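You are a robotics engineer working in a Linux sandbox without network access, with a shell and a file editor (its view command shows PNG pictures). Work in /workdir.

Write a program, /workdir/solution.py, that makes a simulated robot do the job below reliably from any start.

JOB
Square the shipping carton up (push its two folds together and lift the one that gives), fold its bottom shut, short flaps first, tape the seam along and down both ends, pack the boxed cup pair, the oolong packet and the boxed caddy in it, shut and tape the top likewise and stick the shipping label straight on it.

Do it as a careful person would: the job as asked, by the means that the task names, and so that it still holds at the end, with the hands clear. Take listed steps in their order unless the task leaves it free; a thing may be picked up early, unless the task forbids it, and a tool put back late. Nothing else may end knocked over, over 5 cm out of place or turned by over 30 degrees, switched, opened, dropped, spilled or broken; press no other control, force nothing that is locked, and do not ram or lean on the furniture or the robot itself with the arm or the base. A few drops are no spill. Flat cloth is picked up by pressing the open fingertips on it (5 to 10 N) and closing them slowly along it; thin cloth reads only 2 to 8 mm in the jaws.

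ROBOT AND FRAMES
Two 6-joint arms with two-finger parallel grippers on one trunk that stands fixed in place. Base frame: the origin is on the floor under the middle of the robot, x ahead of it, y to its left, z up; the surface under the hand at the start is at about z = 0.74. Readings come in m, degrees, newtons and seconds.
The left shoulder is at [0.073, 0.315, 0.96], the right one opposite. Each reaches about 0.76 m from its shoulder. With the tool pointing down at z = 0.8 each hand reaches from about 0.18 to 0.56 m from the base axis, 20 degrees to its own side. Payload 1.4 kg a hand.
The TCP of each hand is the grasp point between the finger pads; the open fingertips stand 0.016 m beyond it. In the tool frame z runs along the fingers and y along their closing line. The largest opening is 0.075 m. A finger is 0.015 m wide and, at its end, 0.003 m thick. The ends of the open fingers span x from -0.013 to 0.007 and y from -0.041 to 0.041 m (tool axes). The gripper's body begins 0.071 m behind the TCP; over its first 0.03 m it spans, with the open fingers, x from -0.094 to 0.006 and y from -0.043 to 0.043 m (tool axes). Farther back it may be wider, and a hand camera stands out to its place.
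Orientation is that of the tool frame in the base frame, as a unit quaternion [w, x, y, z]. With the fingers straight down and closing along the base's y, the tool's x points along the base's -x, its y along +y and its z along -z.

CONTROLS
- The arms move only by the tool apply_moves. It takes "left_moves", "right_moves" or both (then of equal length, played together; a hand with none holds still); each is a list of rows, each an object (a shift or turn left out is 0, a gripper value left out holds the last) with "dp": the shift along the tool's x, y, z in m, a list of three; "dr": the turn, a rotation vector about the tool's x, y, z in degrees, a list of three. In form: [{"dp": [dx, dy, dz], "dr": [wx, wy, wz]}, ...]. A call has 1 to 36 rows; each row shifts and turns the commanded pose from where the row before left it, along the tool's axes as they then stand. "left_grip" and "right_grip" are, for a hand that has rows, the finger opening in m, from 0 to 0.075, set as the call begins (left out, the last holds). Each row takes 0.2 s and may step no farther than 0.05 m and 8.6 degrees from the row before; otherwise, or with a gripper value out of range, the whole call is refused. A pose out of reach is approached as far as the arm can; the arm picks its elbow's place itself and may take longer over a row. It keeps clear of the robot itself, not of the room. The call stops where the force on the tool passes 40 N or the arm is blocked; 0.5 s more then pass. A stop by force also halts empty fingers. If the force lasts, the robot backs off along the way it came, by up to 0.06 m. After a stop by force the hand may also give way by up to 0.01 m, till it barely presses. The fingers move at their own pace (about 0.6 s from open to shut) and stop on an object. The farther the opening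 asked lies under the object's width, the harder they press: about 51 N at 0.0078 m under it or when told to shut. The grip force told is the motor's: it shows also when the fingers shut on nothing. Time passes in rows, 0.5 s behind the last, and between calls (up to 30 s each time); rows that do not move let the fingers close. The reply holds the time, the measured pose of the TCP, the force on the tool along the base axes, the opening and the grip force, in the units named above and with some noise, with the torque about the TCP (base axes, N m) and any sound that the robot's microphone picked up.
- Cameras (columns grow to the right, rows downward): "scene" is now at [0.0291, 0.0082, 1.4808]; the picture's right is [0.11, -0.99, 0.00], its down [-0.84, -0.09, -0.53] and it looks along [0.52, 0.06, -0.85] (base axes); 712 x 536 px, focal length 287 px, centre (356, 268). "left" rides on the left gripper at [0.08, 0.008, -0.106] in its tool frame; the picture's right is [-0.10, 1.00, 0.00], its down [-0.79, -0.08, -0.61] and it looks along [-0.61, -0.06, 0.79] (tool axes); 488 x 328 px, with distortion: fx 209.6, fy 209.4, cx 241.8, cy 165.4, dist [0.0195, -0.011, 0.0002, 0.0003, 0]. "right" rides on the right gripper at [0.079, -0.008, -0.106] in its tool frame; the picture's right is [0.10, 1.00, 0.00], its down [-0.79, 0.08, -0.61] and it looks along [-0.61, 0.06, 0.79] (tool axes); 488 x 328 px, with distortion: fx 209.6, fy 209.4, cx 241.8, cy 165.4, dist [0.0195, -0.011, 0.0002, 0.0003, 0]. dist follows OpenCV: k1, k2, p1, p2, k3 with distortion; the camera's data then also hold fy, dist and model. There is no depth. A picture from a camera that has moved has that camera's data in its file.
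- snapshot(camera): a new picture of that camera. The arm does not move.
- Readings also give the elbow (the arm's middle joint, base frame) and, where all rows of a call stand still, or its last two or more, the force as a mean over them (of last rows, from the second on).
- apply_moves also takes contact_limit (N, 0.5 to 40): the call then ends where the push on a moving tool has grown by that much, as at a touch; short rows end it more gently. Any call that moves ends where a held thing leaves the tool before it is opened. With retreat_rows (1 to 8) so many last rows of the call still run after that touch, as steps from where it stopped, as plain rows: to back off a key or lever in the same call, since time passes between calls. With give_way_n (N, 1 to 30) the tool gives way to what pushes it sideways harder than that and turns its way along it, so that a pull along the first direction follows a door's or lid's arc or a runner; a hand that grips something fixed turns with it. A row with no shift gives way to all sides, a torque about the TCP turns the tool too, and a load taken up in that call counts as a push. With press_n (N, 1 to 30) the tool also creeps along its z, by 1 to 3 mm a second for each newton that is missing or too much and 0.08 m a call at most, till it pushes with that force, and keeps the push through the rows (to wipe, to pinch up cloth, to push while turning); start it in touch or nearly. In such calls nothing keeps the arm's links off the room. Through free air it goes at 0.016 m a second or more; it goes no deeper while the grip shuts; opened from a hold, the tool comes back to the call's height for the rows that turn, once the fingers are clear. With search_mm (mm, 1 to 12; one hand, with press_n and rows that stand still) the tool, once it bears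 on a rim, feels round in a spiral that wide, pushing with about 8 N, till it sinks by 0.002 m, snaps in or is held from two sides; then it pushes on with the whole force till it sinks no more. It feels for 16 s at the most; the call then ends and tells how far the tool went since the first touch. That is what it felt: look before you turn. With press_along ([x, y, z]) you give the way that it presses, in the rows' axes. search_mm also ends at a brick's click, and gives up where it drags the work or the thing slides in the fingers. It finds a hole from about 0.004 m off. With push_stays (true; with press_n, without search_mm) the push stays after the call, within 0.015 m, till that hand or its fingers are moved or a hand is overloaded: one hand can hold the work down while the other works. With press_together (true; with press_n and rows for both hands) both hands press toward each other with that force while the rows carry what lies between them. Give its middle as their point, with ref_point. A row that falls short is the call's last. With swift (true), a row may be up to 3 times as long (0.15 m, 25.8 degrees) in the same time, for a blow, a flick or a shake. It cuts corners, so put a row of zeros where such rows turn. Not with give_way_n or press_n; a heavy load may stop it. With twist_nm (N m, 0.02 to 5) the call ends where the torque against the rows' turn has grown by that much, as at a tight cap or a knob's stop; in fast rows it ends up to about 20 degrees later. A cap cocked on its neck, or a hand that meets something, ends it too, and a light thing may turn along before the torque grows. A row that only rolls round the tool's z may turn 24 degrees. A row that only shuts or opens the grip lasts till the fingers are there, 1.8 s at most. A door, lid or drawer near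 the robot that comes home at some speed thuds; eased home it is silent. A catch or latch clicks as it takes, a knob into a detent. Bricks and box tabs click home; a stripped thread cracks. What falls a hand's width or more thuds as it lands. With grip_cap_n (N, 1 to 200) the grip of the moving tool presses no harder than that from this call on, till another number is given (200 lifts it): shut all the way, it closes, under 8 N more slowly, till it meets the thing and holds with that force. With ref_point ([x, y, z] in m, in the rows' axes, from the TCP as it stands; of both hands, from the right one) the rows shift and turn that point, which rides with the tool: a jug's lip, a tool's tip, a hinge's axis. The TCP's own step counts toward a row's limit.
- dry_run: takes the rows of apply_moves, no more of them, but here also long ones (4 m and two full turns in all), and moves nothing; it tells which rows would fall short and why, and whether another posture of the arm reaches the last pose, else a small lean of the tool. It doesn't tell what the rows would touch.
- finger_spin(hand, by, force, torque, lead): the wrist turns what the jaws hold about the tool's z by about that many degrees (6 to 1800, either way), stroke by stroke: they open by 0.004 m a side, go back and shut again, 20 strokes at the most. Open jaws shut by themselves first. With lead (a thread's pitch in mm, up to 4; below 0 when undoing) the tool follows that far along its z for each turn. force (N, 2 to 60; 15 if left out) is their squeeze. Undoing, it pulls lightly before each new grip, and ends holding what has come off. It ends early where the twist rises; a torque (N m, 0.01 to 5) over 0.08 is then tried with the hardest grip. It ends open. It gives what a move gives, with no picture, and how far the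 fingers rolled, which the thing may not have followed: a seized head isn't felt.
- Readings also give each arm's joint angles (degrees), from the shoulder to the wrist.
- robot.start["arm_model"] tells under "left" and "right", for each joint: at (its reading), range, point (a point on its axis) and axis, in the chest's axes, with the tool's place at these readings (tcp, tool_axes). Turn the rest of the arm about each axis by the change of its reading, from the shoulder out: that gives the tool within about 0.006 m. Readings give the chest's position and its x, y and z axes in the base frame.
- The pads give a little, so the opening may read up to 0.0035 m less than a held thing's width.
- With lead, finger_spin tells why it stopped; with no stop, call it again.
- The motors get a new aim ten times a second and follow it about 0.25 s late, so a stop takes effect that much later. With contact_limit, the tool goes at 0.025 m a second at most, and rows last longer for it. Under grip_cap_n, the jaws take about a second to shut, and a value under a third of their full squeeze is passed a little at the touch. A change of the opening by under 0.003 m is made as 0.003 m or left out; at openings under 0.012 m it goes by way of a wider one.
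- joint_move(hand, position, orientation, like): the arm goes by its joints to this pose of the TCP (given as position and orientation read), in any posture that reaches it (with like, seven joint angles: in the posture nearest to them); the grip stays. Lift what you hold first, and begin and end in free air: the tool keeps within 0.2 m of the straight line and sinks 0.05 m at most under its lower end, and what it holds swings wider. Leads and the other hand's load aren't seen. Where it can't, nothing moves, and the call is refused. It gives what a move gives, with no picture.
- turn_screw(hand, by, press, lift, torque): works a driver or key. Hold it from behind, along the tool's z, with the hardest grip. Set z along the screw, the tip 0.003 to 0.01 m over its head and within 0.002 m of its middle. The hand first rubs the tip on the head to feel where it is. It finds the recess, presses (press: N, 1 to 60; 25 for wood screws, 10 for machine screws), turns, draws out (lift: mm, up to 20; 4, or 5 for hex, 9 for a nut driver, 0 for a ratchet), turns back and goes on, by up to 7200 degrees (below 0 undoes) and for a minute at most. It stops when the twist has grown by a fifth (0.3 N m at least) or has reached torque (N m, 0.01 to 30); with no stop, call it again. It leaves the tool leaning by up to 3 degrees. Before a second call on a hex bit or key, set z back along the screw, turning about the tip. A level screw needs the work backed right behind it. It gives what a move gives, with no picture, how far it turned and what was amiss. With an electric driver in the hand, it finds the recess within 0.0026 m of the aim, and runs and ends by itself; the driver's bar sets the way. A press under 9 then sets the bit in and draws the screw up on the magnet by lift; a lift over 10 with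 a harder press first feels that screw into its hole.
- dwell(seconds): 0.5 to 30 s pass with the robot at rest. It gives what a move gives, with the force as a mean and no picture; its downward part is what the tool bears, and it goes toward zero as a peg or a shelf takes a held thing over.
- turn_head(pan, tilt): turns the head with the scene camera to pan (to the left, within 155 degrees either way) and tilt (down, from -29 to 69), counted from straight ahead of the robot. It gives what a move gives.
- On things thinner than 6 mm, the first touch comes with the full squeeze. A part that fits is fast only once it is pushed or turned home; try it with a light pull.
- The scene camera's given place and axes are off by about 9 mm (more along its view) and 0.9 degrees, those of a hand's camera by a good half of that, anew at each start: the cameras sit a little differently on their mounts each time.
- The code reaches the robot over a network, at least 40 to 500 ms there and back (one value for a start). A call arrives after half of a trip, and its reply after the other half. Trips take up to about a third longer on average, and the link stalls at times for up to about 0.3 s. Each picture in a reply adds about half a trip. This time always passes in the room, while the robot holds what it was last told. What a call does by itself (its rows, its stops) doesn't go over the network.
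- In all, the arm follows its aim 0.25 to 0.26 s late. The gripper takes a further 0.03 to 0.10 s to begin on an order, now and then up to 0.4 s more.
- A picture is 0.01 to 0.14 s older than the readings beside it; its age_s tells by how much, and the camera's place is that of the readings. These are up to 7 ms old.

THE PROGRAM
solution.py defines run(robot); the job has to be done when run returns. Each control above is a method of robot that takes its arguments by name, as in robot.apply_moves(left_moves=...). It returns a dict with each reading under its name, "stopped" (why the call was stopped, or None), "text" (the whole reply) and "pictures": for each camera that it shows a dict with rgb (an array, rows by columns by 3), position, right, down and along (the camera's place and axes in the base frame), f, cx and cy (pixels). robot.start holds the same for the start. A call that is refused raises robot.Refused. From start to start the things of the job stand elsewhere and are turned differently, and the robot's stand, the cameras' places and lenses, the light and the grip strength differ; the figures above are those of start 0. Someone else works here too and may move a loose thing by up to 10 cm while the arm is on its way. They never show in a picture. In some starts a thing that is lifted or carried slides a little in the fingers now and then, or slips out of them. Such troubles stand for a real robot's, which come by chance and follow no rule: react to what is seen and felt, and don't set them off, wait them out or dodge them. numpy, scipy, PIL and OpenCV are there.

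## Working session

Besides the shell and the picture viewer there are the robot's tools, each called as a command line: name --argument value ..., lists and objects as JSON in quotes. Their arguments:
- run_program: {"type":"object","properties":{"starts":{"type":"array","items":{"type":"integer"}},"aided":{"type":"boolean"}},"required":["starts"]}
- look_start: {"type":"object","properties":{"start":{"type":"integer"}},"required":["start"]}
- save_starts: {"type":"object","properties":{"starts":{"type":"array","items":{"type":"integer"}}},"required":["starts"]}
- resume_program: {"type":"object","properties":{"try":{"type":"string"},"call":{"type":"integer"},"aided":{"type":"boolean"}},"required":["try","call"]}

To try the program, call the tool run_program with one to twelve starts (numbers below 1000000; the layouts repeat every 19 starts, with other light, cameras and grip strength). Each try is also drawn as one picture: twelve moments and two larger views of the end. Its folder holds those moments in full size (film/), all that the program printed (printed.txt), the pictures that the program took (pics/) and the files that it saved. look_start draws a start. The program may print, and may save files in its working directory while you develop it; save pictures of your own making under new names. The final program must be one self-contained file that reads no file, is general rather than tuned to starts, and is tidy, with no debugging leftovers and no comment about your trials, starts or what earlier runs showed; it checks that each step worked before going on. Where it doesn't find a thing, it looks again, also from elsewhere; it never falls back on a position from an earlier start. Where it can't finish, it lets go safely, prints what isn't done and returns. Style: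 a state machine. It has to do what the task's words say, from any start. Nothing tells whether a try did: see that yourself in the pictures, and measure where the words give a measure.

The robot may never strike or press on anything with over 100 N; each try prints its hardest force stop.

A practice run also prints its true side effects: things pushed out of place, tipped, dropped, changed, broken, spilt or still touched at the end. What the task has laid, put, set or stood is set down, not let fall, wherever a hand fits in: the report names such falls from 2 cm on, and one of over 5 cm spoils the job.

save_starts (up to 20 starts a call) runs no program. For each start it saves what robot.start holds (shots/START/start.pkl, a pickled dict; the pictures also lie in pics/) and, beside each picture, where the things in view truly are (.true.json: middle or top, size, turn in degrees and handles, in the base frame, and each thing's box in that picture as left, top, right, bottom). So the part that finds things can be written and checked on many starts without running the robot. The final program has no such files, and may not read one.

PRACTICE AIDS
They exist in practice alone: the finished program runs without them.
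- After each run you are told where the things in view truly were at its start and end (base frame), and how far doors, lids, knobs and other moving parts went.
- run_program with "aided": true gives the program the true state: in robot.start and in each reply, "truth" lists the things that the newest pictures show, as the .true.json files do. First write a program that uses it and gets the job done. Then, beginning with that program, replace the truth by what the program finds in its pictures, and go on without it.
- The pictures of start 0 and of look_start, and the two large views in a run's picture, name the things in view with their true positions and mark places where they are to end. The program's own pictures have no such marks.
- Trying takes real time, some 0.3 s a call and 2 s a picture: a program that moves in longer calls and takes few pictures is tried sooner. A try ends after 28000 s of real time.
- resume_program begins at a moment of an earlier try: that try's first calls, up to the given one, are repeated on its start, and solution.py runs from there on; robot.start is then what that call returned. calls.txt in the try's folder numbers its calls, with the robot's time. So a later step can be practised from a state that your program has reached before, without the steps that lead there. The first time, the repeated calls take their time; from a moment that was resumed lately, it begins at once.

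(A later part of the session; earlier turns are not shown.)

```bash
cd /workdir && cat lib0.py; for f in e9 e10 e32 e33 e35 e37 e38; do echo "------- $f"; cat $f.py; done
```

```text
import math, json, pickle, re
import numpy as np
import cv2
from scipy.spatial.transform import Rotation as Rot
np.set_printoptions(precision=4, suppress=True, linewidth=170)
A=np.array
def Rx(d): return Rot.from_euler('x',d,degrees=True).as_matrix()
def Ry(d): return Rot.from_euler('y',d,degrees=True).as_matrix()
def Rz(d): return Rot.from_euler('z',d,degrees=True).as_matrix()
def unit(v):
    v=np.asarray(v,float); return v/np.linalg.norm(v)
def q2R(q): return Rot.from_quat([q[1],q[2],q[3],q[0]]).as_matrix()
def R2q(R):
    q=Rot.from_matrix(R).as_quat(); return [float(q[3]),float(q[0]),float(q[1]),float(q[2])]
def rvec(R): return Rot.from_matrix(R).as_rotvec(degrees=True)
def rmat(v): return Rot.from_rotvec(v,degrees=True).as_matrix()
DOWN=np.diag([-1.,1,-1])
SIDE={'left':1,'right':-1}
LIM=A([[-148,173],[-88,118],[2,175],[-88,88],[2,178],[-118,118]],float)
def fk(h,q,full=False):
    s=SIDE[h]
    R=Rz(-s*q[0]); p=A([.06,.3*s,.96])+R@[.02,0,0]; pts=[p]
    R=R@Ry(q[1]); p=p+R@[0,0,.264]; pts.append(p)
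    R=R@Ry(q[2]); p=p+R@[-.06,0,.245]; pts.append(p)
    R=R@Ry(q[3]); p=p+R@[0,0,.074]; pts.append(p)
    R=R@Rx(-s*q[4])@Ry(q[5])@Rx(90*s)
    p=p+R@[.044,0,.1663]; pts.append(p)
    return (p,R,pts) if full else (p,R)
def ik(h,p,R):
    s=SIDE[h]
    w=np.asarray(p)-R@[.044,0,.1663]-[.06,.3*s,.96]
    az=math.degrees(math.atan2(w[1],w[0]))
    M=Rz(-az)@R@Rx(-90*s)
    b=math.degrees(math.acos(np.clip(M[1,1],-1,1)))
    sg=-s
    a=math.degrees(math.atan2(sg*M[0,1],sg*M[2,1])); c=math.degrees(math.atan2(sg*M[1,0],-sg*M[1,2]))
    if a<-60: a+=360
    r=math.hypot(w[0],w[1])-.02-.074*math.sin(math.radians(a)); z=w[2]-.074*math.cos(math.radians(a))
    l1,l2=.264,math.hypot(.06,.245); d=math.hypot(r,z)
    ce=(d*d-l1*l1-l2*l2)/(2*l1*l2)
    e=math.acos(np.clip(ce,-1,1))
    q2=math.degrees(math.atan2(r,z)-math.atan2(l2*math.sin(e),l1+l2*math.cos(e)))
    q3=math.degrees(e+math.atan2(.06,.245))
    q=A([-s*az,q2,q3,a-q2-q3,b,c])
    m=min((q-LIM[:,0]).min(),(LIM[:,1]-q).min(),(l1+l2-d)*1000)
    return q,m
def look_R(h,along,up=(0,0,1)):
    s=SIDE[h]
    Ct=A([[-.1*s,1,0],[-.79,-.08*s,-.61],[-.61,-.06*s,.79]]).T
    u,_,vt=np.linalg.svd(Ct); Ct=u@vt
    z=unit(along); x=unit(np.cross(z,up)); y=np.cross(z,x)
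    return np.column_stack([x,y,z])@Ct.T
def look_pose(h,eye,target,up=None):
    d=A(target,float)-eye
    R=look_R(h,d,(0,0,-1) if up is None else up)
    return A(eye)-R@[.08,.008*SIDE[h],-.106],R
def view(h,target,dist,az,el,off=18,roll=0):
    """camera pose looking at target from direction (az,el), the target 'off' degrees up in the picture"""
    d=-A([math.cos(math.radians(el))*math.cos(math.radians(az)),math.cos(math.radians(el))*math.sin(math.radians(az)),math.sin(math.radians(el))])
    eye=A(target)-dist*d
    s=SIDE[h]
    Ct=A([[-.1*s,1,0],[-.79,-.08*s,-.61],[-.61,-.06*s,.79]]).T
    u,_,vt=np.linalg.svd(Ct); Ct=u@vt
    x=A([math.sin(math.radians(az)),-math.cos(math.radians(az)),0]); y=np.cross(d,x)
    R=np.column_stack([x,y,d])@Rz(roll)@Rx(-off)@Ct.T
    return eye-R@[.08,.008*s,-.106],R
class Cam:
    def __init__(s,pic):
        s.p=A(pic['position'],float); R=np.column_stack([pic['right'],pic['down'],pic['along']]).astype(float)
        u,_,vt=np.linalg.svd(R); s.R=u@vt
        s.K=A([[pic['f'],0,pic['cx']],[0,pic.get('fy',pic['f']),pic['cy']],[0,0,1.]]); s.d=A(pic.get('dist',[0.]*5),float); s.rgb=pic.get('rgb')
    def proj(s,P):
        c=(np.atleast_2d(P)-s.p)@s.R; x=c[:,:2]/c[:,2:]; r2=(x*x).sum(1,keepdims=True)
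        x=x*(1+s.d[0]*r2+s.d[1]*r2*r2)
        return x*[s.K[0,0],s.K[1,1]]+s.K[:2,2]
    def ray(s,uv):
        x=cv2.undistortPoints(A(uv,float).reshape(-1,1,2),s.K,s.d)[:,0]
        return np.c_[x,np.ones(len(x))]@s.R.T
    def onz(s,uv,z):
        d=s.ray(uv); return s.p+d*((z-s.p[2])/d[:,2:])
    def moved(s,x):
        import copy
        c=copy.copy(s); c.p=s.p+x[:3]; c.R=rmat(x[3:6])@s.R; return c
def corners(t):
    return A(t['centre'])+A([[i,j,k] for i in(-.5,.5) for j in(-.5,.5) for k in(-.5,.5)])*t['size']@Rz(t['yaw']).T
def jac(h,q):
    """columns: m per degree, degrees per degree"""
    p,R=fk(h,q); J=np.zeros((6,6))
    for j in range(6):
        d=np.zeros(6); d[j]=.01; p2,R2=fk(h,q+d); J[:3,j]=(p2-p)/.01; J[3:,j]=rvec(R2@R.T)/.01
    return J
------- e9
def run(robot):
    b=Bot(robot)
    C,Z=square(b)
    def at(th,r=.142,dy=0,tilt=42,t=TIP):
        a=math.radians(th); return tip(C+Z@[0,dy-.1-r*math.cos(a),.7435+r*math.sin(a)],Z@Rx(tilt)@DOWN,t)
    L0=b.aim['left'][0]
    def step(th,F,dy=0,**k):
        t=math.radians(th); d=Z@unit([0,.2+.14*math.cos(t),-.14*math.sin(t)])
        g=k.pop('grip',None)
        b.go(step=.012,left=(L0+Z@[0,dy,0],None),right=at(th,dy=dy,**k),push={'left':-F*d*[1,1,0],'right':F*d},grip=g); b.carton('t%d'%th)
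    for th,F in((12,14),(20,12),(30,9),(45,6),(60,4)): step(th,F)
    step(75,3,-.03,grip={'right':.035},t=A([-.003,0,.004]),r=.144)
    step(90,3,-.06,t=A([-.003,0,.004]),r=.144)
    step(112,2,-.09,t=A([-.003,0,.006]),r=.144)
    b.mark('a')
    b.snap('left','fork')
    b.go(step=.012,left=b.rel('left',[0,.02,.012]),right=at(120,.144,-.09,36,A([-.003,0,.008])),push={'left':[0,0,0],'right':[0,0,-5]}); b.carton()
    b.go(left=([.3,.4,.9],DOWN))
    for top in(130,150,170):
        b.go(step=.012,right=[at(th,.144,-.09,30,A([-.003,0,.01])) for th in range(120,top+1,10)],push={'right':[0,0,-3]}); b.carton('o%d'%top)
        if top==150: b.snap('left','fork2')
        b.go(step=.012,right=[at(th,.146,-.09,36,A([-.003,0,.008])) for th in range(top,115,-10)],push={'right':[0,0,-1]}); b.carton()
        if top<150: continue
        b.go(step=.012,right=[at(th,.15,-.09,42,A([-.003,0,.006])) for th in range(110,49,-10)],push={'right':[0,0,0]}); b.carton('r%d'%top)
        robot.dwell(seconds=10); b.carton()
        break
    b.mark('b')
------- e10
def run(robot):
    b=Bot(robot)
    c=A([.454,.045,.813]); ph=20
    b.go(grip={'left':0,'right':0},**multi([roll_poses(c+[0,0,.1],.16,ph),roll_poses(c,.125,ph)]))
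    b.settle('left','right'); b.carton('a')
    b.go(step=.008,**roll_poses(c,.1035,ph))
    b.go(rows=3,left=(None,None),right=(None,None),push={'left':[0,-6,0],'right':[0,6,0]}); b.carton('b')
    c2=A([.42,.02,.90])
    b.go(step=.015,**roll_poses(c2,.1035,ph)); b.carton('c')
    b.go(turn=6,**multi([roll_poses(c2,.1035,ph+k) for k in (15,30,45)])); b.carton('d')
    b.go(turn=6,**multi([roll_poses(c2,.1035,ph+k) for k in (60,75,90)])); b.carton('e')
    b.mark('a')
    b.go(step=.008,**roll_poses(c2-[0,0,.043],.1035,ph+90)); b.carton('f')
    b.go(rows=3,left=(None,None),right=(None,None),push={'left':[0,0,0],'right':[0,0,0]})
    b.go(step=.01,**roll_poses(c2-[0,0,.043],.14,ph+90)); b.carton('g'); b.dump()
    b.mark('b')
------- e32
def good(b,n):
    b.snap('scene'); t=b.truth[n]; return A(t['centre']),t['yaw'],A(t['size'])
def fetch(b,n,tilt=-18,off=0):
    c,yaw,size=good(b,n); best=None
    for k in range(4) if size[0]<size[1]+.005 else (0,2):
        az=(yaw+90*k+180)%360-180; R=tool_R(az,tilt); p=c+[0,0,size[2]/2+.002]-Rz(az)@[off,0,0]
        m=min(ik('left',p+[0,0,d],R)[1] for d in(0,.08))
        if best is None or m>best[0]: best=m,(p,R),az
    log('fetch',n,best[0],best[2]); P=best[1]
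    b.go(joints=True,grip={'left':.075},left=up(P,.08)); b.go(left=up(P,.035)); b.settle('left')
    b.go(step=.01,left=P); b.settle('left'); b.go(hold=4,grip={'left':0},left=(None,None),kw={'grip_cap_n':15})
    b.go(step=.01,left=up(P,.03)); b.go(left=up(P,.08)); b.snap('left',n[-5:]+'_l'); b.dump(n)
    return size
def place(b,n,size,sg,u,floor):
    C,Z=box_now(b,0); w=b.last['left_width']
    P=lambda z,t=18: (C+Z@[0,u,z],Z@tool_R(-90*sg,-t))
    top=easy('left',lambda i,j:P(.9075+size[2]+.02,18-abs(i)),(2,0),need=3)
    b.go(joints=True,left=[(A([.36,.3,.97]),DOWN),top]); b.settle('left'); b.snap('left',n[-5:]+'_m'); b.dump(n)
    z=floor+size[2]+.002
    b.go(step=.012,left=P(.89)); b.carton(n[-5:]+'_n',('scene','left')); b.dump(n)
    b.go(step=.012,left=P(z+.015)); b.settle('left'); b.carton(n[-5:]+'_o',('scene','left')); b.dump(n)
    b.go(step=.005,left=P(z)); b.go(hold=3,left=(None,None),grip={'left':min(.075,w+.014)})
    b.go(step=.012,left=[P(.89),top]); b.carton(n[-5:]+'_p',('scene','left')); b.dump(n)
    b.go(joints=True,left=(A([.36,.3,.97]),DOWN))
def run(robot):
    b=Bot(robot)
    turn_to(b,.862,(.38,.06),-20,-1); b.quiet=False
    b.go(joints=True,right=([.3,-.3,.98],DOWN),left=([.33,.3,.98],DOWN)); b.mark('a')
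    s=fetch(b,'boxed cup pair'); place(b,'boxed cup pair',s,1,.037,.747); b.mark('b')
    s=fetch(b,'oolong packet'); place(b,'oolong packet',s,1,.037,.785); b.mark('c')
------- e33
def good(b,n):
    b.snap('scene'); t=b.truth[n]; return A(t['centre']),t['yaw'],A(t['size'])

def grasp_for(c,yaw,size,want):
    """the grip nearest to the wanted tilt that the arm reaches"""
    for tilt in range(want,48,3):
        best=None
        for k in range(4) if size[0]<size[1]+.005 else (0,2):
            az=(yaw+90*k+180)%360-180; R=tool_R(az,tilt); p=c+[0,0,size[2]/2+.002]
            m=min(ik('left',p+[0,0,d],R)[1] for d in(0,.06))
            if best is None or m>best[0]: best=m,(p,R),az,tilt
        if best[0]>5: return best
def take(b,P):
    b.trim['left']*=0
    b.go(joints=True,grip={'left':.075},left=up(P,.06)); b.go(left=up(P,.035)); b.settle('left')
    b.go(step=.01,left=P); b.settle('left'); b.go(hold=4,grip={'left':0},left=(None,None),kw={'grip_cap_n':15})
    b.go(step=.01,left=up(P,.03)); b.go(left=up(P,.06))
def fetch(b,n,want):
    c,yaw,size=good(b,n); m,P,az,tilt=grasp_for(c,yaw,size,want); log('fetch',n,m,az,tilt); take(b,P); b.snap('left',n[-5:]+'_l'); b.dump(n)
    if tilt>want+7:
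        Q=(A([.36,.32,P[0][2]]),tool_R(0,tilt))
        b.go(joints=True,left=up(Q,.06)); b.go(left=up(Q,.015)); b.settle('left'); b.go(step=.005,left=Q)
        b.go(hold=3,left=(None,None),grip={'left':.075}); b.go(left=up(Q,.06)); b.go(joints=True,left=(A([.3,.4,.95]),DOWN))
        if 'MOCK' in globals(): b.truth[n].update(centre=[.36,.32,.76],yaw=0)
        return fetch(b,n,want)
    return size
def place(b,n,size,sg,u,floor,T):
    C,Z=box_now(b,0); w=b.last['left_width']; b.quiet=False
    P=lambda z,t=T: (C+Z@[.003,u,z],Z@Ry(3)@tool_R(-90*sg,-t))
    top=easy('left',lambda i,j:P(.9075+size[2]+.02,T-abs(i)),(2,0),need=3)
    b.go(joints=True,left=[(A([.36,.3,.97]),DOWN),top]); b.settle('left'); b.snap('left',n[-5:]+'_m'); b.dump(n)
    z=floor+size[2]+.002
    b.go(step=.012,left=P(z+.035)); b.settle('left'); b.carton(n[-5:]+'_o',('scene','left')); b.dump(n)
    for d in(.025,.018,.012,.006):
        b.go(step=.004,left=P(z+d)); b.snap('left'); b.dump(n)
    b.go(hold=3,left=(None,None),grip={'left':min(.075,w+.012)})
    b.go(step=.012,left=[P(.89),top]); b.carton(n[-5:]+'_p',('scene','left')); b.dump(n); b.dump('oolong')
    b.go(joints=True,left=(A([.36,.3,.97]),DOWN))
def run(robot):
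    b=Bot(robot); b.quiet=True
    s=fetch(b,'boxed caddy',-13); b.mark('a'); place(b,'boxed caddy',s,-1,-.063,.747,13); b.mark('b')
------- e35
def run(robot):
    b=Bot(robot); z=.8355
    for h in HANDS: b.trim[h]*=0
    turn_to(b,.862,(.40,-.02),60); b.mark('a')
    for h in HANDS: b.trim[h]*=0
    b.quiet=True
    b.go(joints=True,right=([.36,-.25,.95],DOWN))
    get_gun(b)
    b.go(joints=True,right=gun_at([.44,-.25,.87],0,Rz(30)))
    C,Z=box_now(b,z); bridge(b,C,Z)
    C,Z=box_now(b,z); b.v['CZ']=C,Z
    b.go(right=gun_at(C+Z@[-.01,-.14,-.045],5,Z)); b.settle('right'); b.carton('aa',('scene','left','right'))
    b.mark('b')
    tape(b,C,Z); b.mark('c')
------- e37
def run(robot):
    b=Bot(robot); b.at['right']=TIP; b.quiet=True
    for h in HANDS: b.trim[h]*=0
    carry(b,.8355,(.40,.03),5); b.go(joints=True,left=([.33,.25,1.0],DOWN),right=([.36,-.25,.98],DOWN)); b.mark('a')
    b.quiet=False
    E=A([.578,-.335,.815]); SD=1
    P=lambda d,z=0,p=25: tip(E+[d,0,z],flat_R(0,p,SD))
    b.go(joints=True,grip={'right':.024},right=[P(-.04,.06),P(-.02,.006)]); b.settle('right')
    b.go(joints=True,left=easy('left',lambda i,j:view('left',E+[0,0,0],.33,115+i,22+j,22),(4,3),need=3))
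    def see(n): b.snap('right',n+'_r'); b.snap('left',n+'_l'); b.dump('label')
    see('a')
    b.go(step=.005,right=P(.014,0)); b.settle('right'); see('b')
    b.go(hold=4,grip={'right':0},right=(None,None),kw={'grip_cap_n':15}); see('c'); b.mark('b')
    b.go(step=.004,right=P(.004,.015)); see('d')
    b.go(step=.006,right=P(-.02,.04)); see('e')
    b.go(step=.01,right=P(-.08,.07)); see('f'); b.mark('c')
------- e38
def run(robot):
    b=Bot(robot); b.quiet=True
    b.go(joints=True,left=([.33,.3,1.0],DOWN))
    C,Z=box_now(b,.841); V=-.036
    def P(th,p=28,du=0,dz=0): a=math.radians(th); return tip(C+Z@[V,.05-.087*math.cos(a)+du,.087*math.sin(a)+.002+dz],Z@flat_R(90,p,1))
    def see(n):
        b.truth={}; b.snap('right',n+'_r'); b.snap('scene',n+'_s'); b.snap('left',n+'_l'); t=b.truth.get('shipping label')
        if t: log(n,'label',np.round((A(t['centre'])-C)@Z*1000),t['yaw'],t['tilt'],t['foot_top_z'],'carton',b.truth.get('shipping carton',{}).get('centre'))
    b.go(joints=True,right=[([.42,-.2,.95],flat_R(45,28,1)),P(35,dz=.03)]); b.settle('right'); b.quiet=False
    b.go(joints=True,left=easy('left',lambda i,j:view('left',C+Z@[V,0,0],.24,130+i,35+j,22),(4,3),need=3)); see('a'); b.mark('a')
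    b.go(step=.005,right=P(35)); see('b')
    b.go(step=.005,right=[P(28),P(20)]); see('c')
    b.go(step=.005,right=[P(12),P(4)]); see('d'); b.mark('b')
    D=lambda u,z,v=V: tip(C+Z@[v,u,z],Z@tool_R(-90,25))
    b.go(joints=True,grip={'left':.03},left=D(.03,.04)); b.settle('left')
    b.go(step=.008,left=D(.03,.002)); b.go(rows=3,left=D(.03,0),push={'left':[0,0,-6]}); see('e')
    b.go(rows=3,grip={'right':.014},right=P(4,dz=.005)); see('f')
    b.go(step=.004,right=P(4,du=-.02,dz=.004)); see('g')
    b.go(step=.01,right=P(4,du=-.06,dz=.03)); see('h')
    for u in(.01,-.015,-.04):
        b.go(step=.01,left=[b.rel('left',[0,0,.012]),D(u,.012)],push={'left':[0,0,0]}); b.go(rows=4,hold=2,left=D(u,0),push={'left':[0,0,-6]})
    b.go(left=D(0,.08),push={'left':[0,0,0]})
    b.go(joints=True,left=easy('left',lambda i,j:view('left',C+Z@[V,0,0],.2,130+i,35+j,22),(4,3),need=3)); see('i'); b.mark('c')
```

```bash
cd /workdir && cat load.py replay.py lay.py t.py last.sh lg.sh grid.py mock2.py; ls runs | tail -20; ls runs/059_start2 | head -30
```

```text
import glob,pickle,time,sys,os,json
for f in sorted(glob.glob('/workdir/src/p[0-9]*.py')): exec(compile(open(f).read(),f,'exec'))
np.set_printoptions(precision=3,suppress=True,linewidth=190)
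def views_of(d):
    X,V,T=pickle.load(open(d+'/views.pkl','rb')); out=[]
    for v in V:
        w=View.__new__(View); w.__dict__.update(v); w.tints={}; out.append(w)
    return X,out,T
def draw(view,things,sc=2,pad=25,boxes=(),crop=True):
    im=cv2.resize(view.rgb[:,:,::-1],None,fx=sc,fy=sc,interpolation=cv2.INTER_CUBIC); P=[]
    for t in things:
        if t is None: continue
        S=t.solids(); m,n=outline(view,S,view.hidden); p=view.pixels(m@np.vstack(S)); P.append(p)
        for q in p: cv2.circle(im,tuple(int(x) for x in (q+.5)*sc),1,(255,0,255),-1)
    for b in boxes:
        c=view.pixels(corners(b))
        for i in range(8):
            for j in (1,2,4):
                if i&j==0: cv2.line(im,*[tuple(int(x) for x in (c[k]+.5)*sc) for k in(i,i|j)],(0,200,0),1)
    if crop and P and len(np.vstack(P)):
        P=np.vstack(P); a=np.maximum(0,(P.min(0)-pad)*sc).astype(int); b=((P.max(0)+pad)*sc).astype(int); im=im[a[1]:b[1],a[0]:b[0]]
    return im
def sheet(ims,cols,out='/workdir/tmp/a.png'):
    H=max(i.shape[0] for i in ims);W=max(i.shape[1] for i in ims)
    ims=[cv2.copyMakeBorder(i,0,H-i.shape[0],0,W-i.shape[1],0) for i in ims]
    while len(ims)%cols: ims.append(ims[0]*0)
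    cv2.imwrite(out,np.vstack([np.hstack(ims[i:i+cols]) for i in range(0,len(ims),cols)]))
exec(open('/workdir/load.py').read())
class Rep:
    def snapshot(s,camera): return {'pictures':{camera:s.pic}}
def replay(d,keep=lambda k:True):
    out,mount=pickle.load(open(d+'/cal.pkl','rb')); r=Rep(); r.start=pickle.load(open('/workdir/shots/%s/start.pkl'%d.split('start')[1],'rb'))
    A=Arms(r); E=Eyes(r,A); T={}
    def look(o):
        for h in HANDS: A[h].read=REST-A[h].error(REST); A[h].width=0; A[h].lead=np.zeros(6)
        if o['cam']!='scene': A[o['cam']].read=o['read']; A[o['cam']].lead=o['lead']
        r.pic=o['pic']; return E.look(o['cam'])
    V=[look(out[0])]; shots=[]
    for k,o in enumerate(out[1:-1]):
        if keep(k): V.append(look(o)); shots.append((o['cam'],A[o['cam']].q,o['lead']))
    X=E.solve(V,shots)
    for o in out[:-1]:
        for t in o.get('truth') or []: T[t['name']]=t
    return A,E,X,V,T
def true_pose(n,T):
    k={'carton':'shipping carton','tape gun':'red tape gun','label feeder':'shipping label'}.get(n,n)
    if k not in T: return None
    c=T[k]; p=vec(*c['centre']); y=c['yaw']
    if n=='carton': return p+Rz(y+90)@vec(0,-.07,.004),y+90
    if n=='tape gun': return p+Rz(y)@vec(.1415,-.0505,0),y
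    return p,y+90*(n=='label feeder')
def compare(B,T):
    for n,t in B.things.items():
        tp=true_pose(n,T)
        if tp: print('    %-14s'%n,np.round((t.pose[0]-tp[0])*1000,1),'%.1f'%wrap((t.yaw if n=='carton' else heading(t.pose[1][:,0]))-tp[1],90),'m%.2f n%d'%(t.match,t.seen))
def topmap(B,sc=2):
    im=np.dstack([np.where(B.inside>0,255,120)]*3).astype(np.uint8); im[B.free==0]=(0,0,160); im=cv2.resize(im,None,fx=sc,fy=sc,interpolation=0)
    for b in B.room().boxes[1:]:
        c=((corners(b)[:,:2]-MAP_CORNER)/CELL+.5)[:,::-1]*sc; cv2.polylines(im,[cv2.convexHull(c.astype(np.int32))],True,(0,150,0),1)
    return im[::-1,::-1][30*sc:-50*sc,50*sc:-60*sc].copy()
if __name__=='__main__':
    ims=[]
    for d in sys.argv[1:]:
        if not os.path.exists(d+'/solved.pkl'): pickle.dump(replay(d),open(d+'/solved.pkl','wb'))
        A,E,X,V,T=pickle.load(open(d+'/solved.pkl','rb')); t0=time.time(); B=Bench(E,V,X); print(d,round(time.time()-t0,1),len(B.fixed),[np.round((A[h].base[0]-A[h].nominal.base[0])*1000) for h in HANDS],rotvec(A['left'].base[1])); compare(B,T)
        ims+=[topmap(B)]
    sheet(ims,3)
exec(open('/workdir/load.py').read())
def layout(k):
    T={}
    for f in glob.glob(f'/workdir/shots/{k}/pics/*.true.json'):
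        for t in json.load(open(f))['things']: T[t['name']]=t
    return T
if __name__=='__main__':
  ims=[]
  for k in range(19):
    T=layout(k); im=np.full((270,400,3),255,np.uint8); px=lambda p:(int(210-p[1]*340),int(310-p[0]*340))
    def rect(c,s,yaw,col):
        P=[vec(*c[:2],0)+Rz(yaw)@vec(a*s[0]/2,b*s[1]/2,0) for a,b in((1,1),(1,-1),(-1,-1),(-1,1))]
        cv2.polylines(im,[np.array([px(p) for p in P])],True,col,1)
    o=f'{k:2d}'
    for n,t in T.items():
        if n=='shipping carton':
            psi=t['yaw']+90; c=vec(*t['centre'])+Rz(psi)@vec(0,-.07,0); rect(c,(.24,.34),psi,(0,120,200)); o+=f' carton {c[0]:.3f} {c[1]:.3f} {psi:.0f}'
        elif 'shipping carton' in n or 'size' not in t: pass
        else:
            col={'boxed cup pair':(255,0,0),'oolong packet':(0,160,0),'boxed caddy':(0,200,230),'red tape gun':(0,0,255)}.get(n,(90,90,90))
            rect(t['centre'],t['size'],t['yaw'],col)
    for n in('shipping label','red tape gun','boxed cup pair','oolong packet','boxed caddy','carton leaflet'):
        t=T.get(n); o+=' | '+(f"{t['centre'][0]:.2f} {t['centre'][1]:.2f} {t['yaw']:4.0f}" if t else ' '*14)
    print(o)
    if 'shipping label' in T:
        L=T['shipping label']['centre']; cv2.line(im,px((L[0]-.38,.6)),px((L[0]-.38,L[1]-.1)),(0,0,0),1); cv2.line(im,px((L[0]-.38,L[1]-.1)),px((L[0]+.1,L[1]-.1)),(0,0,0),1)
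        cv2.line(im,px((L[0]-.02,L[1]+.22)),px((L[0]-.02,L[1]+.64)),(200,0,200),1)
    cv2.line(im,px((.178,.56)),px((.178,-.56)),(200,200,200),1); cv2.circle(im,px((.4,0)),2,(0,0,0),-1)
    cv2.putText(im,str(k),(5,20),0,.7,(0,0,0),2); ims.append(cv2.copyMakeBorder(im,1,0,1,0,0))
  ims.append(ims[0]*0)
  cv2.imwrite('tmp/a.png',np.vstack([np.hstack(ims[i:i+4]) for i in range(0,20,4)]))
exec(open('load.py').read())
A={h:Chain(h) for h in HANDS}
def show(name,f,z,yaw=0):
    print(name,yaw,'   y=',' '.join('%3d'%round(y*100) for y in np.arange(.24,-.15,-.03)))
    for x in np.arange(.48,.27,-.03):
        o=[]
        for y in np.arange(.24,-.15,-.03):
            F=frame(x,y,yaw,z); m=9
            for h,p in f(F):
                q,mm=A[h].ik(p); m=min(m,mm,BODY.gap(np.vstack(A[h].ball_groups(q,0))[5:])*500)
            o.append('%3d'%m if m>=0 else '  .')
        print('      %.2f     '%x,' '.join(o))
L=lambda F,*ps:[(h,on(F,p)) for h,p in ps]
show('square',lambda F:L(F,('left',stop_pose()),('right',raising(0)),('right',raising(90,.144,42,.004)),('right',raising(140,.144,30,.01))),TABLE)
show('roll',lambda F:[(h,spinning(h,F,a)) for h in HANDS for a in(-60,-10,44)],.9)
show('rollgrip',lambda F:[(h,spinning(h,F,-60,o)) for h in HANDS for o in(0,.02)],.8135)
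def flaps(s):
    o=OTHER[s]
    return lambda F:L(F,(s,blade(s,-.022,.13,.058,10,.075,0)),(s,blade(s,-.022,.1,0,15,.075)),(s,blade(s,-.022,.1,0,66,.024)),(o,blade(o,-.018,.13,.058,15,0,0)),(o,blade(o,.034,.1,0)),(s,near_flap(s,5)),(s,near_flap(s,91)),(o,far_flap(o,-15,.13)),(o,far_flap(o,86)))
show('flapsB',flaps('left'),.9045); show('flapsT',flaps('right'),.8355)
tape=lambda F:L(F,*[('right',on(roller(*a),TAPING_GRIP)) for a in((-.14,-.045,5),(-.09,.022,0),(.08,.0175,42),(.1145,-.058,54),(.1145,-.058,24),(.16,.05,20))],('left',bridging(.075)),('left',bridging(0)),('left',holding_down(0)))
show('tapeB',tape,.9045,60); show('tapeT',tape,.8355,60)
#!/bin/bash
ls -d runs/* | tail -1
#!/bin/bash
# lg.sh [run] [t|b]: which flaps to keep
d=$(./last.sh); [ -n "$1" ] && [ "$1" != . ] && d=$(ls -d runs/$1*)
x=t; [ "$2" = t ] && x=b
cut -c1-230 $d/log.txt | sed "s/front c //; s/tilt.*|//; s/ [bflr]${x}f=[-0-9]*//g; s/ bw=[0-9]*//; s/ rw=[0-9]*//"
import sys,cv2,numpy as np
# grid.py out cols scale files...
out,cols,sc=sys.argv[1],int(sys.argv[2]),float(sys.argv[3]); ims=[]
for f in sys.argv[4:]:
    crop=None
    if ':' in f: f,c=f.split(':'); crop=list(map(int,c.split(',')))
    im=cv2.imread(f)
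    if im is None: continue
    if crop: im=im[crop[1]:crop[3],crop[0]:crop[2]]
    im=cv2.resize(im,None,fx=sc,fy=sc,interpolation=cv2.INTER_CUBIC if sc>1 else cv2.INTER_AREA)
    cv2.putText(im,f.split('/')[-1][:-4],(3,14),0,.5,(0,255,255),1); ims.append(im)
H=max(i.shape[0] for i in ims);W=max(i.shape[1] for i in ims)
ims=[cv2.copyMakeBorder(i,0,H-i.shape[0],0,W-i.shape[1],0) for i in ims]
while len(ims)%cols: ims.append(ims[0]*0)
cv2.imwrite(out,np.vstack([np.hstack(ims[i:i+cols]) for i in range(0,len(ims),cols)]))
import pickle,sys,os,copy
import numpy as np
class Mock:
    class Refused(Exception): pass
    def __init__(s,G,start):
        s.G=G; s.start=pickle.load(open(f'/workdir/shots/{start}/start.pkl','rb')); s.r={k:v for k,v in s.start.items() if k not in('pictures','arm_model')}
        s.cmd={h:G['fk'](h,np.delete(s.start[h+'_joint angles'],2)) for h in G['HANDS']}; s.calls=0; s.pics=0; s.r['text']=''
    def apply_moves(s,**k):
        G=s.G; s.calls+=1; n=set()
        for h in G['HANDS']:
            rows=k.get(h+'_moves')
            if h+'_grip' in k: assert rows and 0<=k[h+'_grip']<=.075; s.r[h+'_width']=k[h+'_grip']
            if not rows: continue
            n.add(len(rows)); assert 0<len(rows)<=36
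            for r in rows:
                assert np.linalg.norm(r['dp'])<=.05 and np.linalg.norm(r['dr'])<=8.6
                s.cmd[h]=G['on'](s.cmd[h],(np.array(r['dp']),G['rotmat'](r['dr'])))
            q=G['ik'](h,s.cmd[h])[0]; a=s.arms[h] if hasattr(s,'arms') else None
            if a: q=q-a.lead*a.friction-np.degrees(G['torques'](h,q,a.push,a.point)/G['STIFFNESS'])
            s.r[h+'_joint angles']=list(np.insert(q,2,0))
        assert len(n)==1; s.r['time']+=.2*n.pop()+.8
        return dict(s.r)
    def dwell(s,seconds): s.r['time']+=seconds; s.calls+=1; return dict(s.r)
    def turn_head(s,**k): return dict(s.r)
    def snapshot(s,camera): s.pics+=1; return dict(stopped=None,text='',pictures={camera:s.start['pictures'][camera]})
if __name__=='__main__':
    os.chdir('/workdir/tmp'); G={}; exec(compile(open('/workdir/solution.py').read(),'/workdir/solution.py','exec'),G)
    for st in sys.argv[1:]:
        m=Mock(G,st); G['run'](m); print(st,'calls',m.calls,'pics',m.pics,'time',round(m.r['time']))
049_start2
050_start2
051_start2
052_start2
053_start2
054_start2
055_start2
056_start2
057_start2
058_start2
059_start2
060_start13
060_start4
060_start7
060_start8
061_start13
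061_start4
061_start7
061_start8
062_start4
a_l.pkl
a_l.png
a_r.pkl
a_r.png
a_s.pkl
a_s.png
b_l.pkl
b_l.png
b_r.pkl
b_r.png
b_s.pkl
b_s.png
c_l.pkl
c_l.png
c_r.pkl
c_r.png
c_s.pkl
c_s.png
calls.txt
d_l.pkl
d_l.png
d_r.pkl
d_r.png
d_s.pkl
d_s.png
e_l.pkl
e_l.png
e_r.pkl
e_r.png
e_s.pkl
```

```bash
cd /workdir && python3 lay.py && ls runs | tr '\n' ' '; for f in e11 e12 e24 e25 e26 e27 e28 e29 e30 e31 e34 e36; do echo "------- $f"; cat $f.py; done
```

```text
 0 carton 0.418 0.008 -3 |                |                | 0.33 0.25  157 | 0.51 0.30  -54 | 0.57 0.41  164 |               
 1 carton 0.444 -0.074 14 | 0.68 -0.39  -90 | 0.48 -0.34    0 | 0.47 0.31  175 | 0.52 0.21   43 | 0.58 0.32  152 |               
 2 carton 0.451 0.039 0 | 0.63 -0.34  -90 |                | 0.31 0.38  -35 | 0.45 0.32  132 | 0.55 0.42 -129 |               
 3 carton 0.363 0.134 27 |                | 0.38 -0.15   -2 | 0.28 0.43 -117 | 0.48 0.34   88 | 0.45 0.52  -99 |               
 4 carton 0.493 0.037 14 | 0.73 -0.34  -90 |                | 0.46 0.40 -154 | 0.59 0.27    7 | 0.68 0.38   14 |               
 5 carton 0.485 0.055 0 | 0.68 -0.28  -90 | 0.48 -0.24    0 | 0.40 0.32  -71 | 0.57 0.32 -108 | 0.66 0.37   99 |               
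 6 carton 0.324 -0.102 -4 | 0.58 -0.43  -91 |                | 0.30 0.20 -160 | 0.42 0.12  171 | 0.46 0.24    9 |               
 7 | 0.13 -0.62 -134 |                | 0.33 0.06 -136 | 0.44 -0.05  150 | 0.55 -0.10  110 | 0.39 -0.41 -134
 8 carton 0.361 0.042 25 | 0.58 -0.27  -88 | 0.38 -0.24    0 | 0.35 0.41  -32 | 0.37 0.29   94 | 0.27 0.30  158 | 0.59 0.20  -86
 9 carton 0.426 -0.087 8 | 0.63 -0.42  -91 |                | 0.38 0.28  160 | 0.36 0.17   26 | 0.50 0.28  -13 |               
10 carton 0.485 0.005 0 | 0.68 -0.34  -90 |                | 0.58 0.24  -38 | 0.47 0.32   71 | 0.64 0.34  -95 |               
11 carton 0.374 0.044 1 | 0.58 -0.34  -87 | 0.38 -0.23    1 | 0.38 0.38  131 | 0.57 0.38  -46 | 0.37 0.27 -126 |               
12 | 0.53 -0.43  -90 |                | 0.23 0.18  -90 | 0.32 0.21   65 | 0.46 0.20 -139 |               
13 carton 0.314 -0.037 0 | 0.54 -0.27  -90 |                | 0.31 0.40  -68 | 0.22 0.21  -74 | 0.42 0.28   53 |               
14 carton 0.359 0.151 30 | 0.58 -0.24  -89 | 0.38 -0.19    0 | 0.29 0.46  -79 | 0.38 0.47   79 | 0.54 0.42   18 |               
15 carton 0.417 0.104 12 | 0.63 -0.23  -89 | 0.43 -0.18    2 | 0.34 0.38  157 | 0.32 0.50 -164 | 0.52 0.47 -132 |               
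16 carton 0.294 -0.019 -16 | 0.53 -0.32  -94 | 0.33 -0.29   -1 | 0.25 0.29   83 | 0.36 0.34  108 | 0.41 0.22   -2 | 0.55 0.13  -86
17 carton 0.385 0.005 0 | 0.58 -0.34  -90 |                | 0.26 0.33  117 | 0.49 0.25  159 | 0.47 0.36 -118 |               
18 carton 0.389 -0.018 8 | 0.58 -0.34  -90 | 0.38 -0.25    1 | 0.41 0.25  -29 | 0.52 0.37  176 | 0.38 0.41  -20 |               
002_start1 003_start17 004_start17 005_start17 006_start17 007_start17 007_start2 008_start17 009_start17 010_start2 011_start2 012_start2 013_start2 014_start2 015_start2 016_start2 017_start2 018_start2 019_start2 020_start2 021_start2 022_start2 023_start2 024_start2 025_start2 026_start2 027_start2 028_start2 029_start2 030_start2 031_start2 032_start2 033_start2 034_start2 035_start2 036_start2 037_start2 038_start2 039_start2 040_start2 041_start2 042_start2 043_start2 044_start2 045_start2 046_start2 047_start2 048_start2 049_start2 050_start2 051_start2 052_start2 053_start2 054_start2 055_start2 056_start2 057_start2 058_start2 059_start2 060_start13 060_start4 060_start7 060_start8 061_start13 061_start4 061_start7 061_start8 062_start4 ------- e11
def run(robot):
    b=Bot(robot)
    C=A([.43,.022,.903]); Z=Rz(-4)
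    def at(h,a,r=.056,s=45,t=15,off=.003):
        sg=SIDE[h]; a=math.radians(a)
        p=C+Z@[0,sg*(.102-r*math.sin(a)+off*math.cos(a)),r*math.cos(a)+off*math.sin(a)]
        return tip(p,Z@Ry(-t)@Rx(-sg*s)@Rz(-sg*90)@DOWN)
    b.go(joints=True,**{h:[b.rel(h,[0,SIDE[h]*.02,.1]),at(h,-25,s=60)] for h in HANDS}); b.settle(*HANDS); b.carton('a')
    b.go(step=.012,**{h:[at(h,a,s=60-a/5) for a in (-10,10,30,50)] for h in HANDS}); b.carton('b')
    b.go(step=.012,**{h:[at(h,a,s=60-a/5) for a in (70,90)] for h in HANDS}); b.carton('c')
    b.mark('a')
    if not b.cut:
        for a in (105,120,135,150):
            b.go(step=.012,**{h:at(h,a,s=35,r=.045) for h in HANDS}); b.carton('d%d'%a)
            if b.cut: break
    b.go(step=.012,**{h:[at(h,a,s=35,r=.05) for a in (90,60,30,0)] for h in HANDS}); b.carton('e')
    robot.dwell(seconds=10); b.carton('f')
    b.mark('b')
------- e12
def run(robot):
    b=Bot(robot)
    C=A([.43,.022,.903]); Z=Rz(-5)
    def at(h,a,r=.06,s=45,t=0,off=.003):
        sg=SIDE[h]; a=math.radians(a)
        p=C+Z@[0,sg*(.102-r*math.sin(a)+off*math.cos(a)),r*math.cos(a)+off*math.sin(a)]
        return tip(p,Z@Ry(-t)@Rx(-sg*s)@Rz(-sg*90)@DOWN)
    RL=Rz(-2)@Rx(-48)@Rz(-90)@DOWN; P=A([.360,.098,.972])
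    b.go(joints=True,grip={'left':.04},left=[b.rel('left',[0,.02,.1]),(P-RL[:,2]*.06,RL)],right=[b.rel('right',[0,-.02,.1]),at('right',-25,s=45)]); b.settle(*HANDS)
    b.go(step=.012,left=(P,RL)); b.go(rows=4,left=(None,None),grip={'left':0}); b.carton('a')
    b.mark('a')
    S=lambda a: np.interp(a,[0,90,135,170],[45,25,5,-10])
    b.quiet=True
    for top,wait in((45,0),(90,0),(90,15),(115,0),(140,0),(170,0)):
        up=[at('right',a,s=S(a)) for a in np.linspace(0,top,7)]
        b.go(step=.012,right=up); b.show('right'); b.carton('d%d'%top)
        if wait: robot.dwell(seconds=wait)
        b.go(step=.02,right=up[::-1]); b.carton()
    b.mark('b')
------- e24
def run(robot):
    b=Bot(robot); C,Z=b.v['CZ']; W=4.5
    G=lambda u,z,lean=0: gun_at(C+Z@[0,u,z],lean,Z)
    b.go(step=.01,left=b.rel('left',[0,.01,.04]),push={'left':[0,0,0]})
    b.go(joints=True,left=view('left',C+Z@[0,.03,0],.27,150,8,24,0))
    b.go(step=.008,right=G(.03,.0175))
    for l in range(-5,-46,-5):
        r=b.go(turn=2,right=G(.03,.0175,l)); b.snap('left','l%d'%-l)
        if 'snap' in r['text']: break
    b.go(step=.008,right=[G(.03,.05,l),G(.03,.06,0)],push={'right':[0,0,W]}); b.snap('left','m')
    b.go(joints=True,left=([.3,.35,1.0],DOWN),right=G(-.2,.06)); b.carton('n')
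    b.go(joints=True,right=G(-.3,.06)); b.snap('scene','o')
------- e25
def run(robot):
    b=Bot(robot); C,Z=b.v['CZ']; W=4.5
    G=lambda u,z,lean=0: gun_at(C+Z@[0,u,z],lean,Z)
    def pf(F,ang):
        t=math.radians(ang); return {'right':Z@[0,F*math.cos(t),-F*math.sin(t)]+[0,0,W]}
    b.go(step=.008,right=G(-.085,-.06),push=pf(0,0)); b.carton('a',('scene',))
    b.go(step=.008,right=G(-.085,.028)); b.carton('b',('scene',))
    b.go(step=.006,right=G(-.075,.0175),push=pf(6,90)); b.carton('c',('scene',))
    b.go(step=.008,right=G(-.01,.0175),push=pf(8,90)); b.carton('f',('scene','left'))
    b.go(step=.01,left=b.rel('left',[0,.01,.04]),push={'left':[0,0,0]})
    b.go(joints=True,left=view('left',C+Z@[0,.11,-.02],.25,170,0,24,0))
    b.go(step=.008,right=[G(.04,.0175,10),G(.08,.0175,20)],push=pf(5,90)); b.carton('g',('scene','left'))
    b.mark('b')
------- e26
def run(robot):
    b=Bot(robot); C,Z=b.v['CZ']; W=4.5
    G=lambda u,z,lean=0: gun_at(C+Z@[0,u,z],lean,Z)
    def tr(n):
        b.carton(n,('left',)); log('      ',gun_true(b.truth,C,Z))
    b.quiet=True
    b.go(joints=True,grip={'left':.075},left=view('left',C+Z@[0,.14,.012],.2,150,8,20,0))
    b.go(step=.008,right=G(.1,.0175,15),push={'right':[0,0,W-2]}); tr('a')
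    b.go(step=.008,right=G(.13,.019,10),push={'right':[0,0,W]}); tr('b')
    b.go(step=.008,right=G(.16,.019,5)); tr('c')
    b.go(step=.008,right=G(.195,.019,0)); tr('d'); b.mark('a')
    for k,(u,z,l) in enumerate(((.195,.01,-10),(.195,.0,-20),(.195,-.01,-30),(.195,-.02,-35),(.2,-.03,-35),(.22,-.04,-35))):
        r=b.go(step=.005,turn=3,right=G(u,z,l)); tr('e%d'%k)
        if 'snap' in r['text']: break
    robot.dwell(seconds=2); tr('f')
    b.go(step=.01,right=[G(u+.02,z+.02,l),G(u+.02,.08,0)]); tr('g')
    b.mark('b')
------- e27
def run(robot):
    b=Bot(robot); C,Z=b.v['CZ']; W=4.5
    b.quiet=True
    b.go(joints=True,left=([.3,.3,1.0],DOWN))
    b.go(joints=True,right=gun_at([.42,-.42,1.0]))
    b.snap('scene','s')
    b.go(joints=True,left=view('left',C+Z@[0,.09,-.01],.2,115,25,18,0)); b.snap('left','l')
    b.go(joints=True,left=([.3,.3,1.0],DOWN))
    for az,el,roll in((-140,25,90),(-140,25,-90),(-150,25,120),(-150,25,-120),(-150,35,150),(-150,35,-150)):
        P=view('right',C+Z@[0,-.1,-.02],.3,az,el,18,roll); log(az,el,roll,ik('right',*P),P[0]+P[1]@[.2,0,0])
        if ik('right',*P)[1]>0 and (P[0]+P[1]@[.22,0,0])[2]>.83:
            b.go(joints=True,right=P); b.snap('right','r'); break
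------- e28
def run(robot):
    b=Bot(robot)
    turn_to(b,.903,(.40,-.0),0,-1); b.mark('z'); turn_to(b,.903,(.40,-.03),60); b.mark('a')
    b.quiet=True
    b.go(joints=True,right=([.36,-.25,.95],DOWN))
    get_gun(b)
    b.go(joints=True,right=gun_at([.44,-.25,.90],0,Rz(30)))
    b.quiet=False
    C,Z=box_now(b,.903); bridge(b,C,Z)
    C,Z=box_now(b,.903); b.v['CZ']=C,Z
    b.go(right=gun_at(C+Z@[0,-.14,-.045],5,Z)); b.settle('right'); b.carton('a',('scene','left'))
    b.mark('b')
------- e29
def run(robot):
    b=Bot(robot); C,Z=b.v['CZ']; W=4.
    b.at['right']=MIR[1].T@(-MIR[0])
    G=lambda u,z,lean=0: gun_at(C+Z@[-.017,u,z],lean,Z)
    def pf(Fu,Fz): return {'right':Z@[0,Fu,W-Fz]}
    def tr(n,*a):
        b.truth={}; b.snap('scene',n+'_s'); p,R=b.pose('right'); r=(p+R@b.at['right']-C)@Z
        t=b.truth.get('shipping carton inside',{}); log('    ',n,'read',np.round(r*1000),'true',gun_true(b.truth,C,Z),np.round(b.force('right')@Z,1),t.get('top'),t.get('yaw'))
    b.quiet=True
    b.go(step=.006,right=G(-.1145,-.055,0)); b.go(rows=3,hold=2,right=(None,None),push=pf(5,0)); tr('a')
    b.go(step=.006,right=G(-.1145,-.018,0),push=pf(4.5,0)); tr('b')
    b.go(step=.005,right=G(-.1145,.003,0),push=pf(2.5,0)); tr('c')
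    b.go(step=.005,right=[G(-.11,.016,0),G(-.09,.022,0)],push=pf(0,0)); tr('d')
    b.go(rows=3,right=G(-.088,.0175,0),push=pf(0,7)); tr('e')
    b.go(step=.008,right=G(-.015,.0175,5),push=pf(0,8)); tr('f'); b.mark('a')
    H=lambda z: tip(C+Z@[.054,.0,z],Z@tool_R(-143,55))
    b.go(step=.01,left=b.rel('left',Z@[0,.02,.025]),push={'left':[0,0,0]})
    b.go(joints=True,grip={'left':0},left=[(b.aim['left'][0]+Z@[.05,0,0],H(0)[1]),H(.03)]); b.settle('left')
    b.go(step=.008,left=H(.006)); b.go(rows=3,left=H(.006),push={'left':[0,0,-13]}); tr('g'); b.mark('b')
    b.go(step=.008,right=G(.08,.0175,42),push=pf(0,7)); tr('h')
    b.go(step=.005,right=G(.105,.0175,48),push=pf(0,3)); tr('i'); b.mark('c')
    b.go(step=.005,right=[G(.12,.014,50),G(.128,-.002,52)],push=pf(0,0)); tr('j')
    b.go(rows=3,right=G(.1145,-.008,54),push=pf(-4,0)); tr('k')
    b.go(step=.006,right=G(.1145,-.058,54),push=pf(-4.5,0)); tr('l'); b.mark('d')
    for l in(45,37,30,24):
        r=b.go(turn=3,right=G(.1145,-.058,l),push=pf(-3,0)); tr('m%d'%l)
        if 'snap' in r['text']: break
    b.go(step=.01,right=[G(.15,-.05,l),G(.16,.05,20)],push=pf(0,0)); tr('n')
    b.go(step=.01,left=H(.05),push={'left':[0,0,0]})
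    b.go(right=[G(.15,.08,10),gun_at([.36,-.28,.99],0,Rz(30))])
    b.go(joints=True,left=([.33,.25,1.0],DOWN)); tr('o'); b.mark('e')
    b.go(joints=True,left=view('left',C+Z@[0,.1,-.02],.2,150,25,18,0)); b.snap('left','l')
------- e30
def run(robot):
    b=Bot(robot); C,Z=b.v['CZ']; W=4.
    b.at['right']=MIR[1].T@(-MIR[0])
    def G(u,z,lean=0,v=0,tl=0,tw=0): return on((C+Z@[v,u,z],Z@Rz(tw)@Ry(tl)@Rx(-lean)@UPR),*MIR)
    def pf(Fu,Fz): return {'right':Z@[0,Fu,W-Fz]}
    def tr(n,*a):
        b.truth={}; b.snap('scene',n+'_s'); p,R=b.pose('right'); r=(p+R@b.at['right']-C)@Z
        t=b.truth.get('shipping carton inside',{}); log('    ',n,a,'read',np.round(r*1000),'true',gun_true(b.truth,C,Z),np.round(b.force('right')@Z,1),t.get('top'),t.get('yaw'))
    b.quiet=True
    b.go(step=.01,right=[G(-.13,.035),G(-.085,.035)])
    for k in((0,-.02,-4),(0,-.005,6),(0,-.02,0),(0,-.01,6),(0,-.02,3),(0,-.02,6)):
        k=(0,k[1],k[2])
        b.go(step=.01,right=G(-.085,.03,*k)); b.go(rows=3,right=G(-.085,.0175,*k),push=pf(0,7)); tr('a',k)
        r=b.go(step=.008,right=G(-.025,.0175,*k)); tr('b')
        if 'heard' in r['text']: break
        b.go(rows=3,right=G(-.025,.03,*k),push=pf(0,0))
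------- e31
def run(robot):
    b=Bot(robot); b.at['right']=TIP; b.quiet=True
    fr=lambda c,y:(A(c)+Rz(y)@[.1415,-.0505,0],Rz(y))
    b.go(joints=True,left=([.33,.25,1.0],DOWN))
    put_gun(b,fr([.402,-.282,.769],-57),fr([.422,-.293,.769],-2)); b.mark('a')
    turn_to(b,.903,(.41,.05),0); b.mark('b')
    roll_over(b,(.41,.05)); b.mark('c')
------- e34
def run(robot):
    b=Bot(robot)
    for h in HANDS: b.trim[h]*=0
    turn_to(b,.862,(.39,.07),0,-1); b.mark('z')
    close_flaps(b,.8355,'right','left')
------- e36
def look(b,h,name,target,dist,az,el,off=18):
    P=easy(h,lambda i,j:view(h,target,dist,az+i,el+j,off,0),(4,3),n=10,need=4)
    b.go(joints=True,**{h:P}); b.snap(h,name)
def run(robot):
    b=Bot(robot); b.at['right']=TIP; b.quiet=True
    fr=lambda c,y:(A(c)+Rz(y)@[.1415,-.0505,0],Rz(y))
    C,Z=b.v['CZ']
    put_gun(b,fr([.402,-.282,.769],-57),fr([.422,-.293,.769],-2)); b.mark('a')
    turn_to(b,.862,(.41,.03),0); b.mark('b')
    C,Z=box_now(b,.79)
    look(b,'left','l',C+[0,.1,0],.15,100,25); b.go(joints=True,left=([.33,.3,1.0],DOWN))
    look(b,'right','r',C+[0,-.1,0],.15,-100,30); b.go(joints=True,right=([.36,-.3,.98],DOWN))
    look(b,'right','f1',[.6,-.335,.81],.16,180,35)
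    look(b,'right','f2',[.6,-.335,.81],.16,130,15)
    b.go(joints=True,right=([.36,-.3,.98],DOWN))
    look(b,'left','lf',[.63,.03,.80],.16,175,35); b.go(joints=True,left=([.33,.3,1.0],DOWN)); b.mark('c')
```

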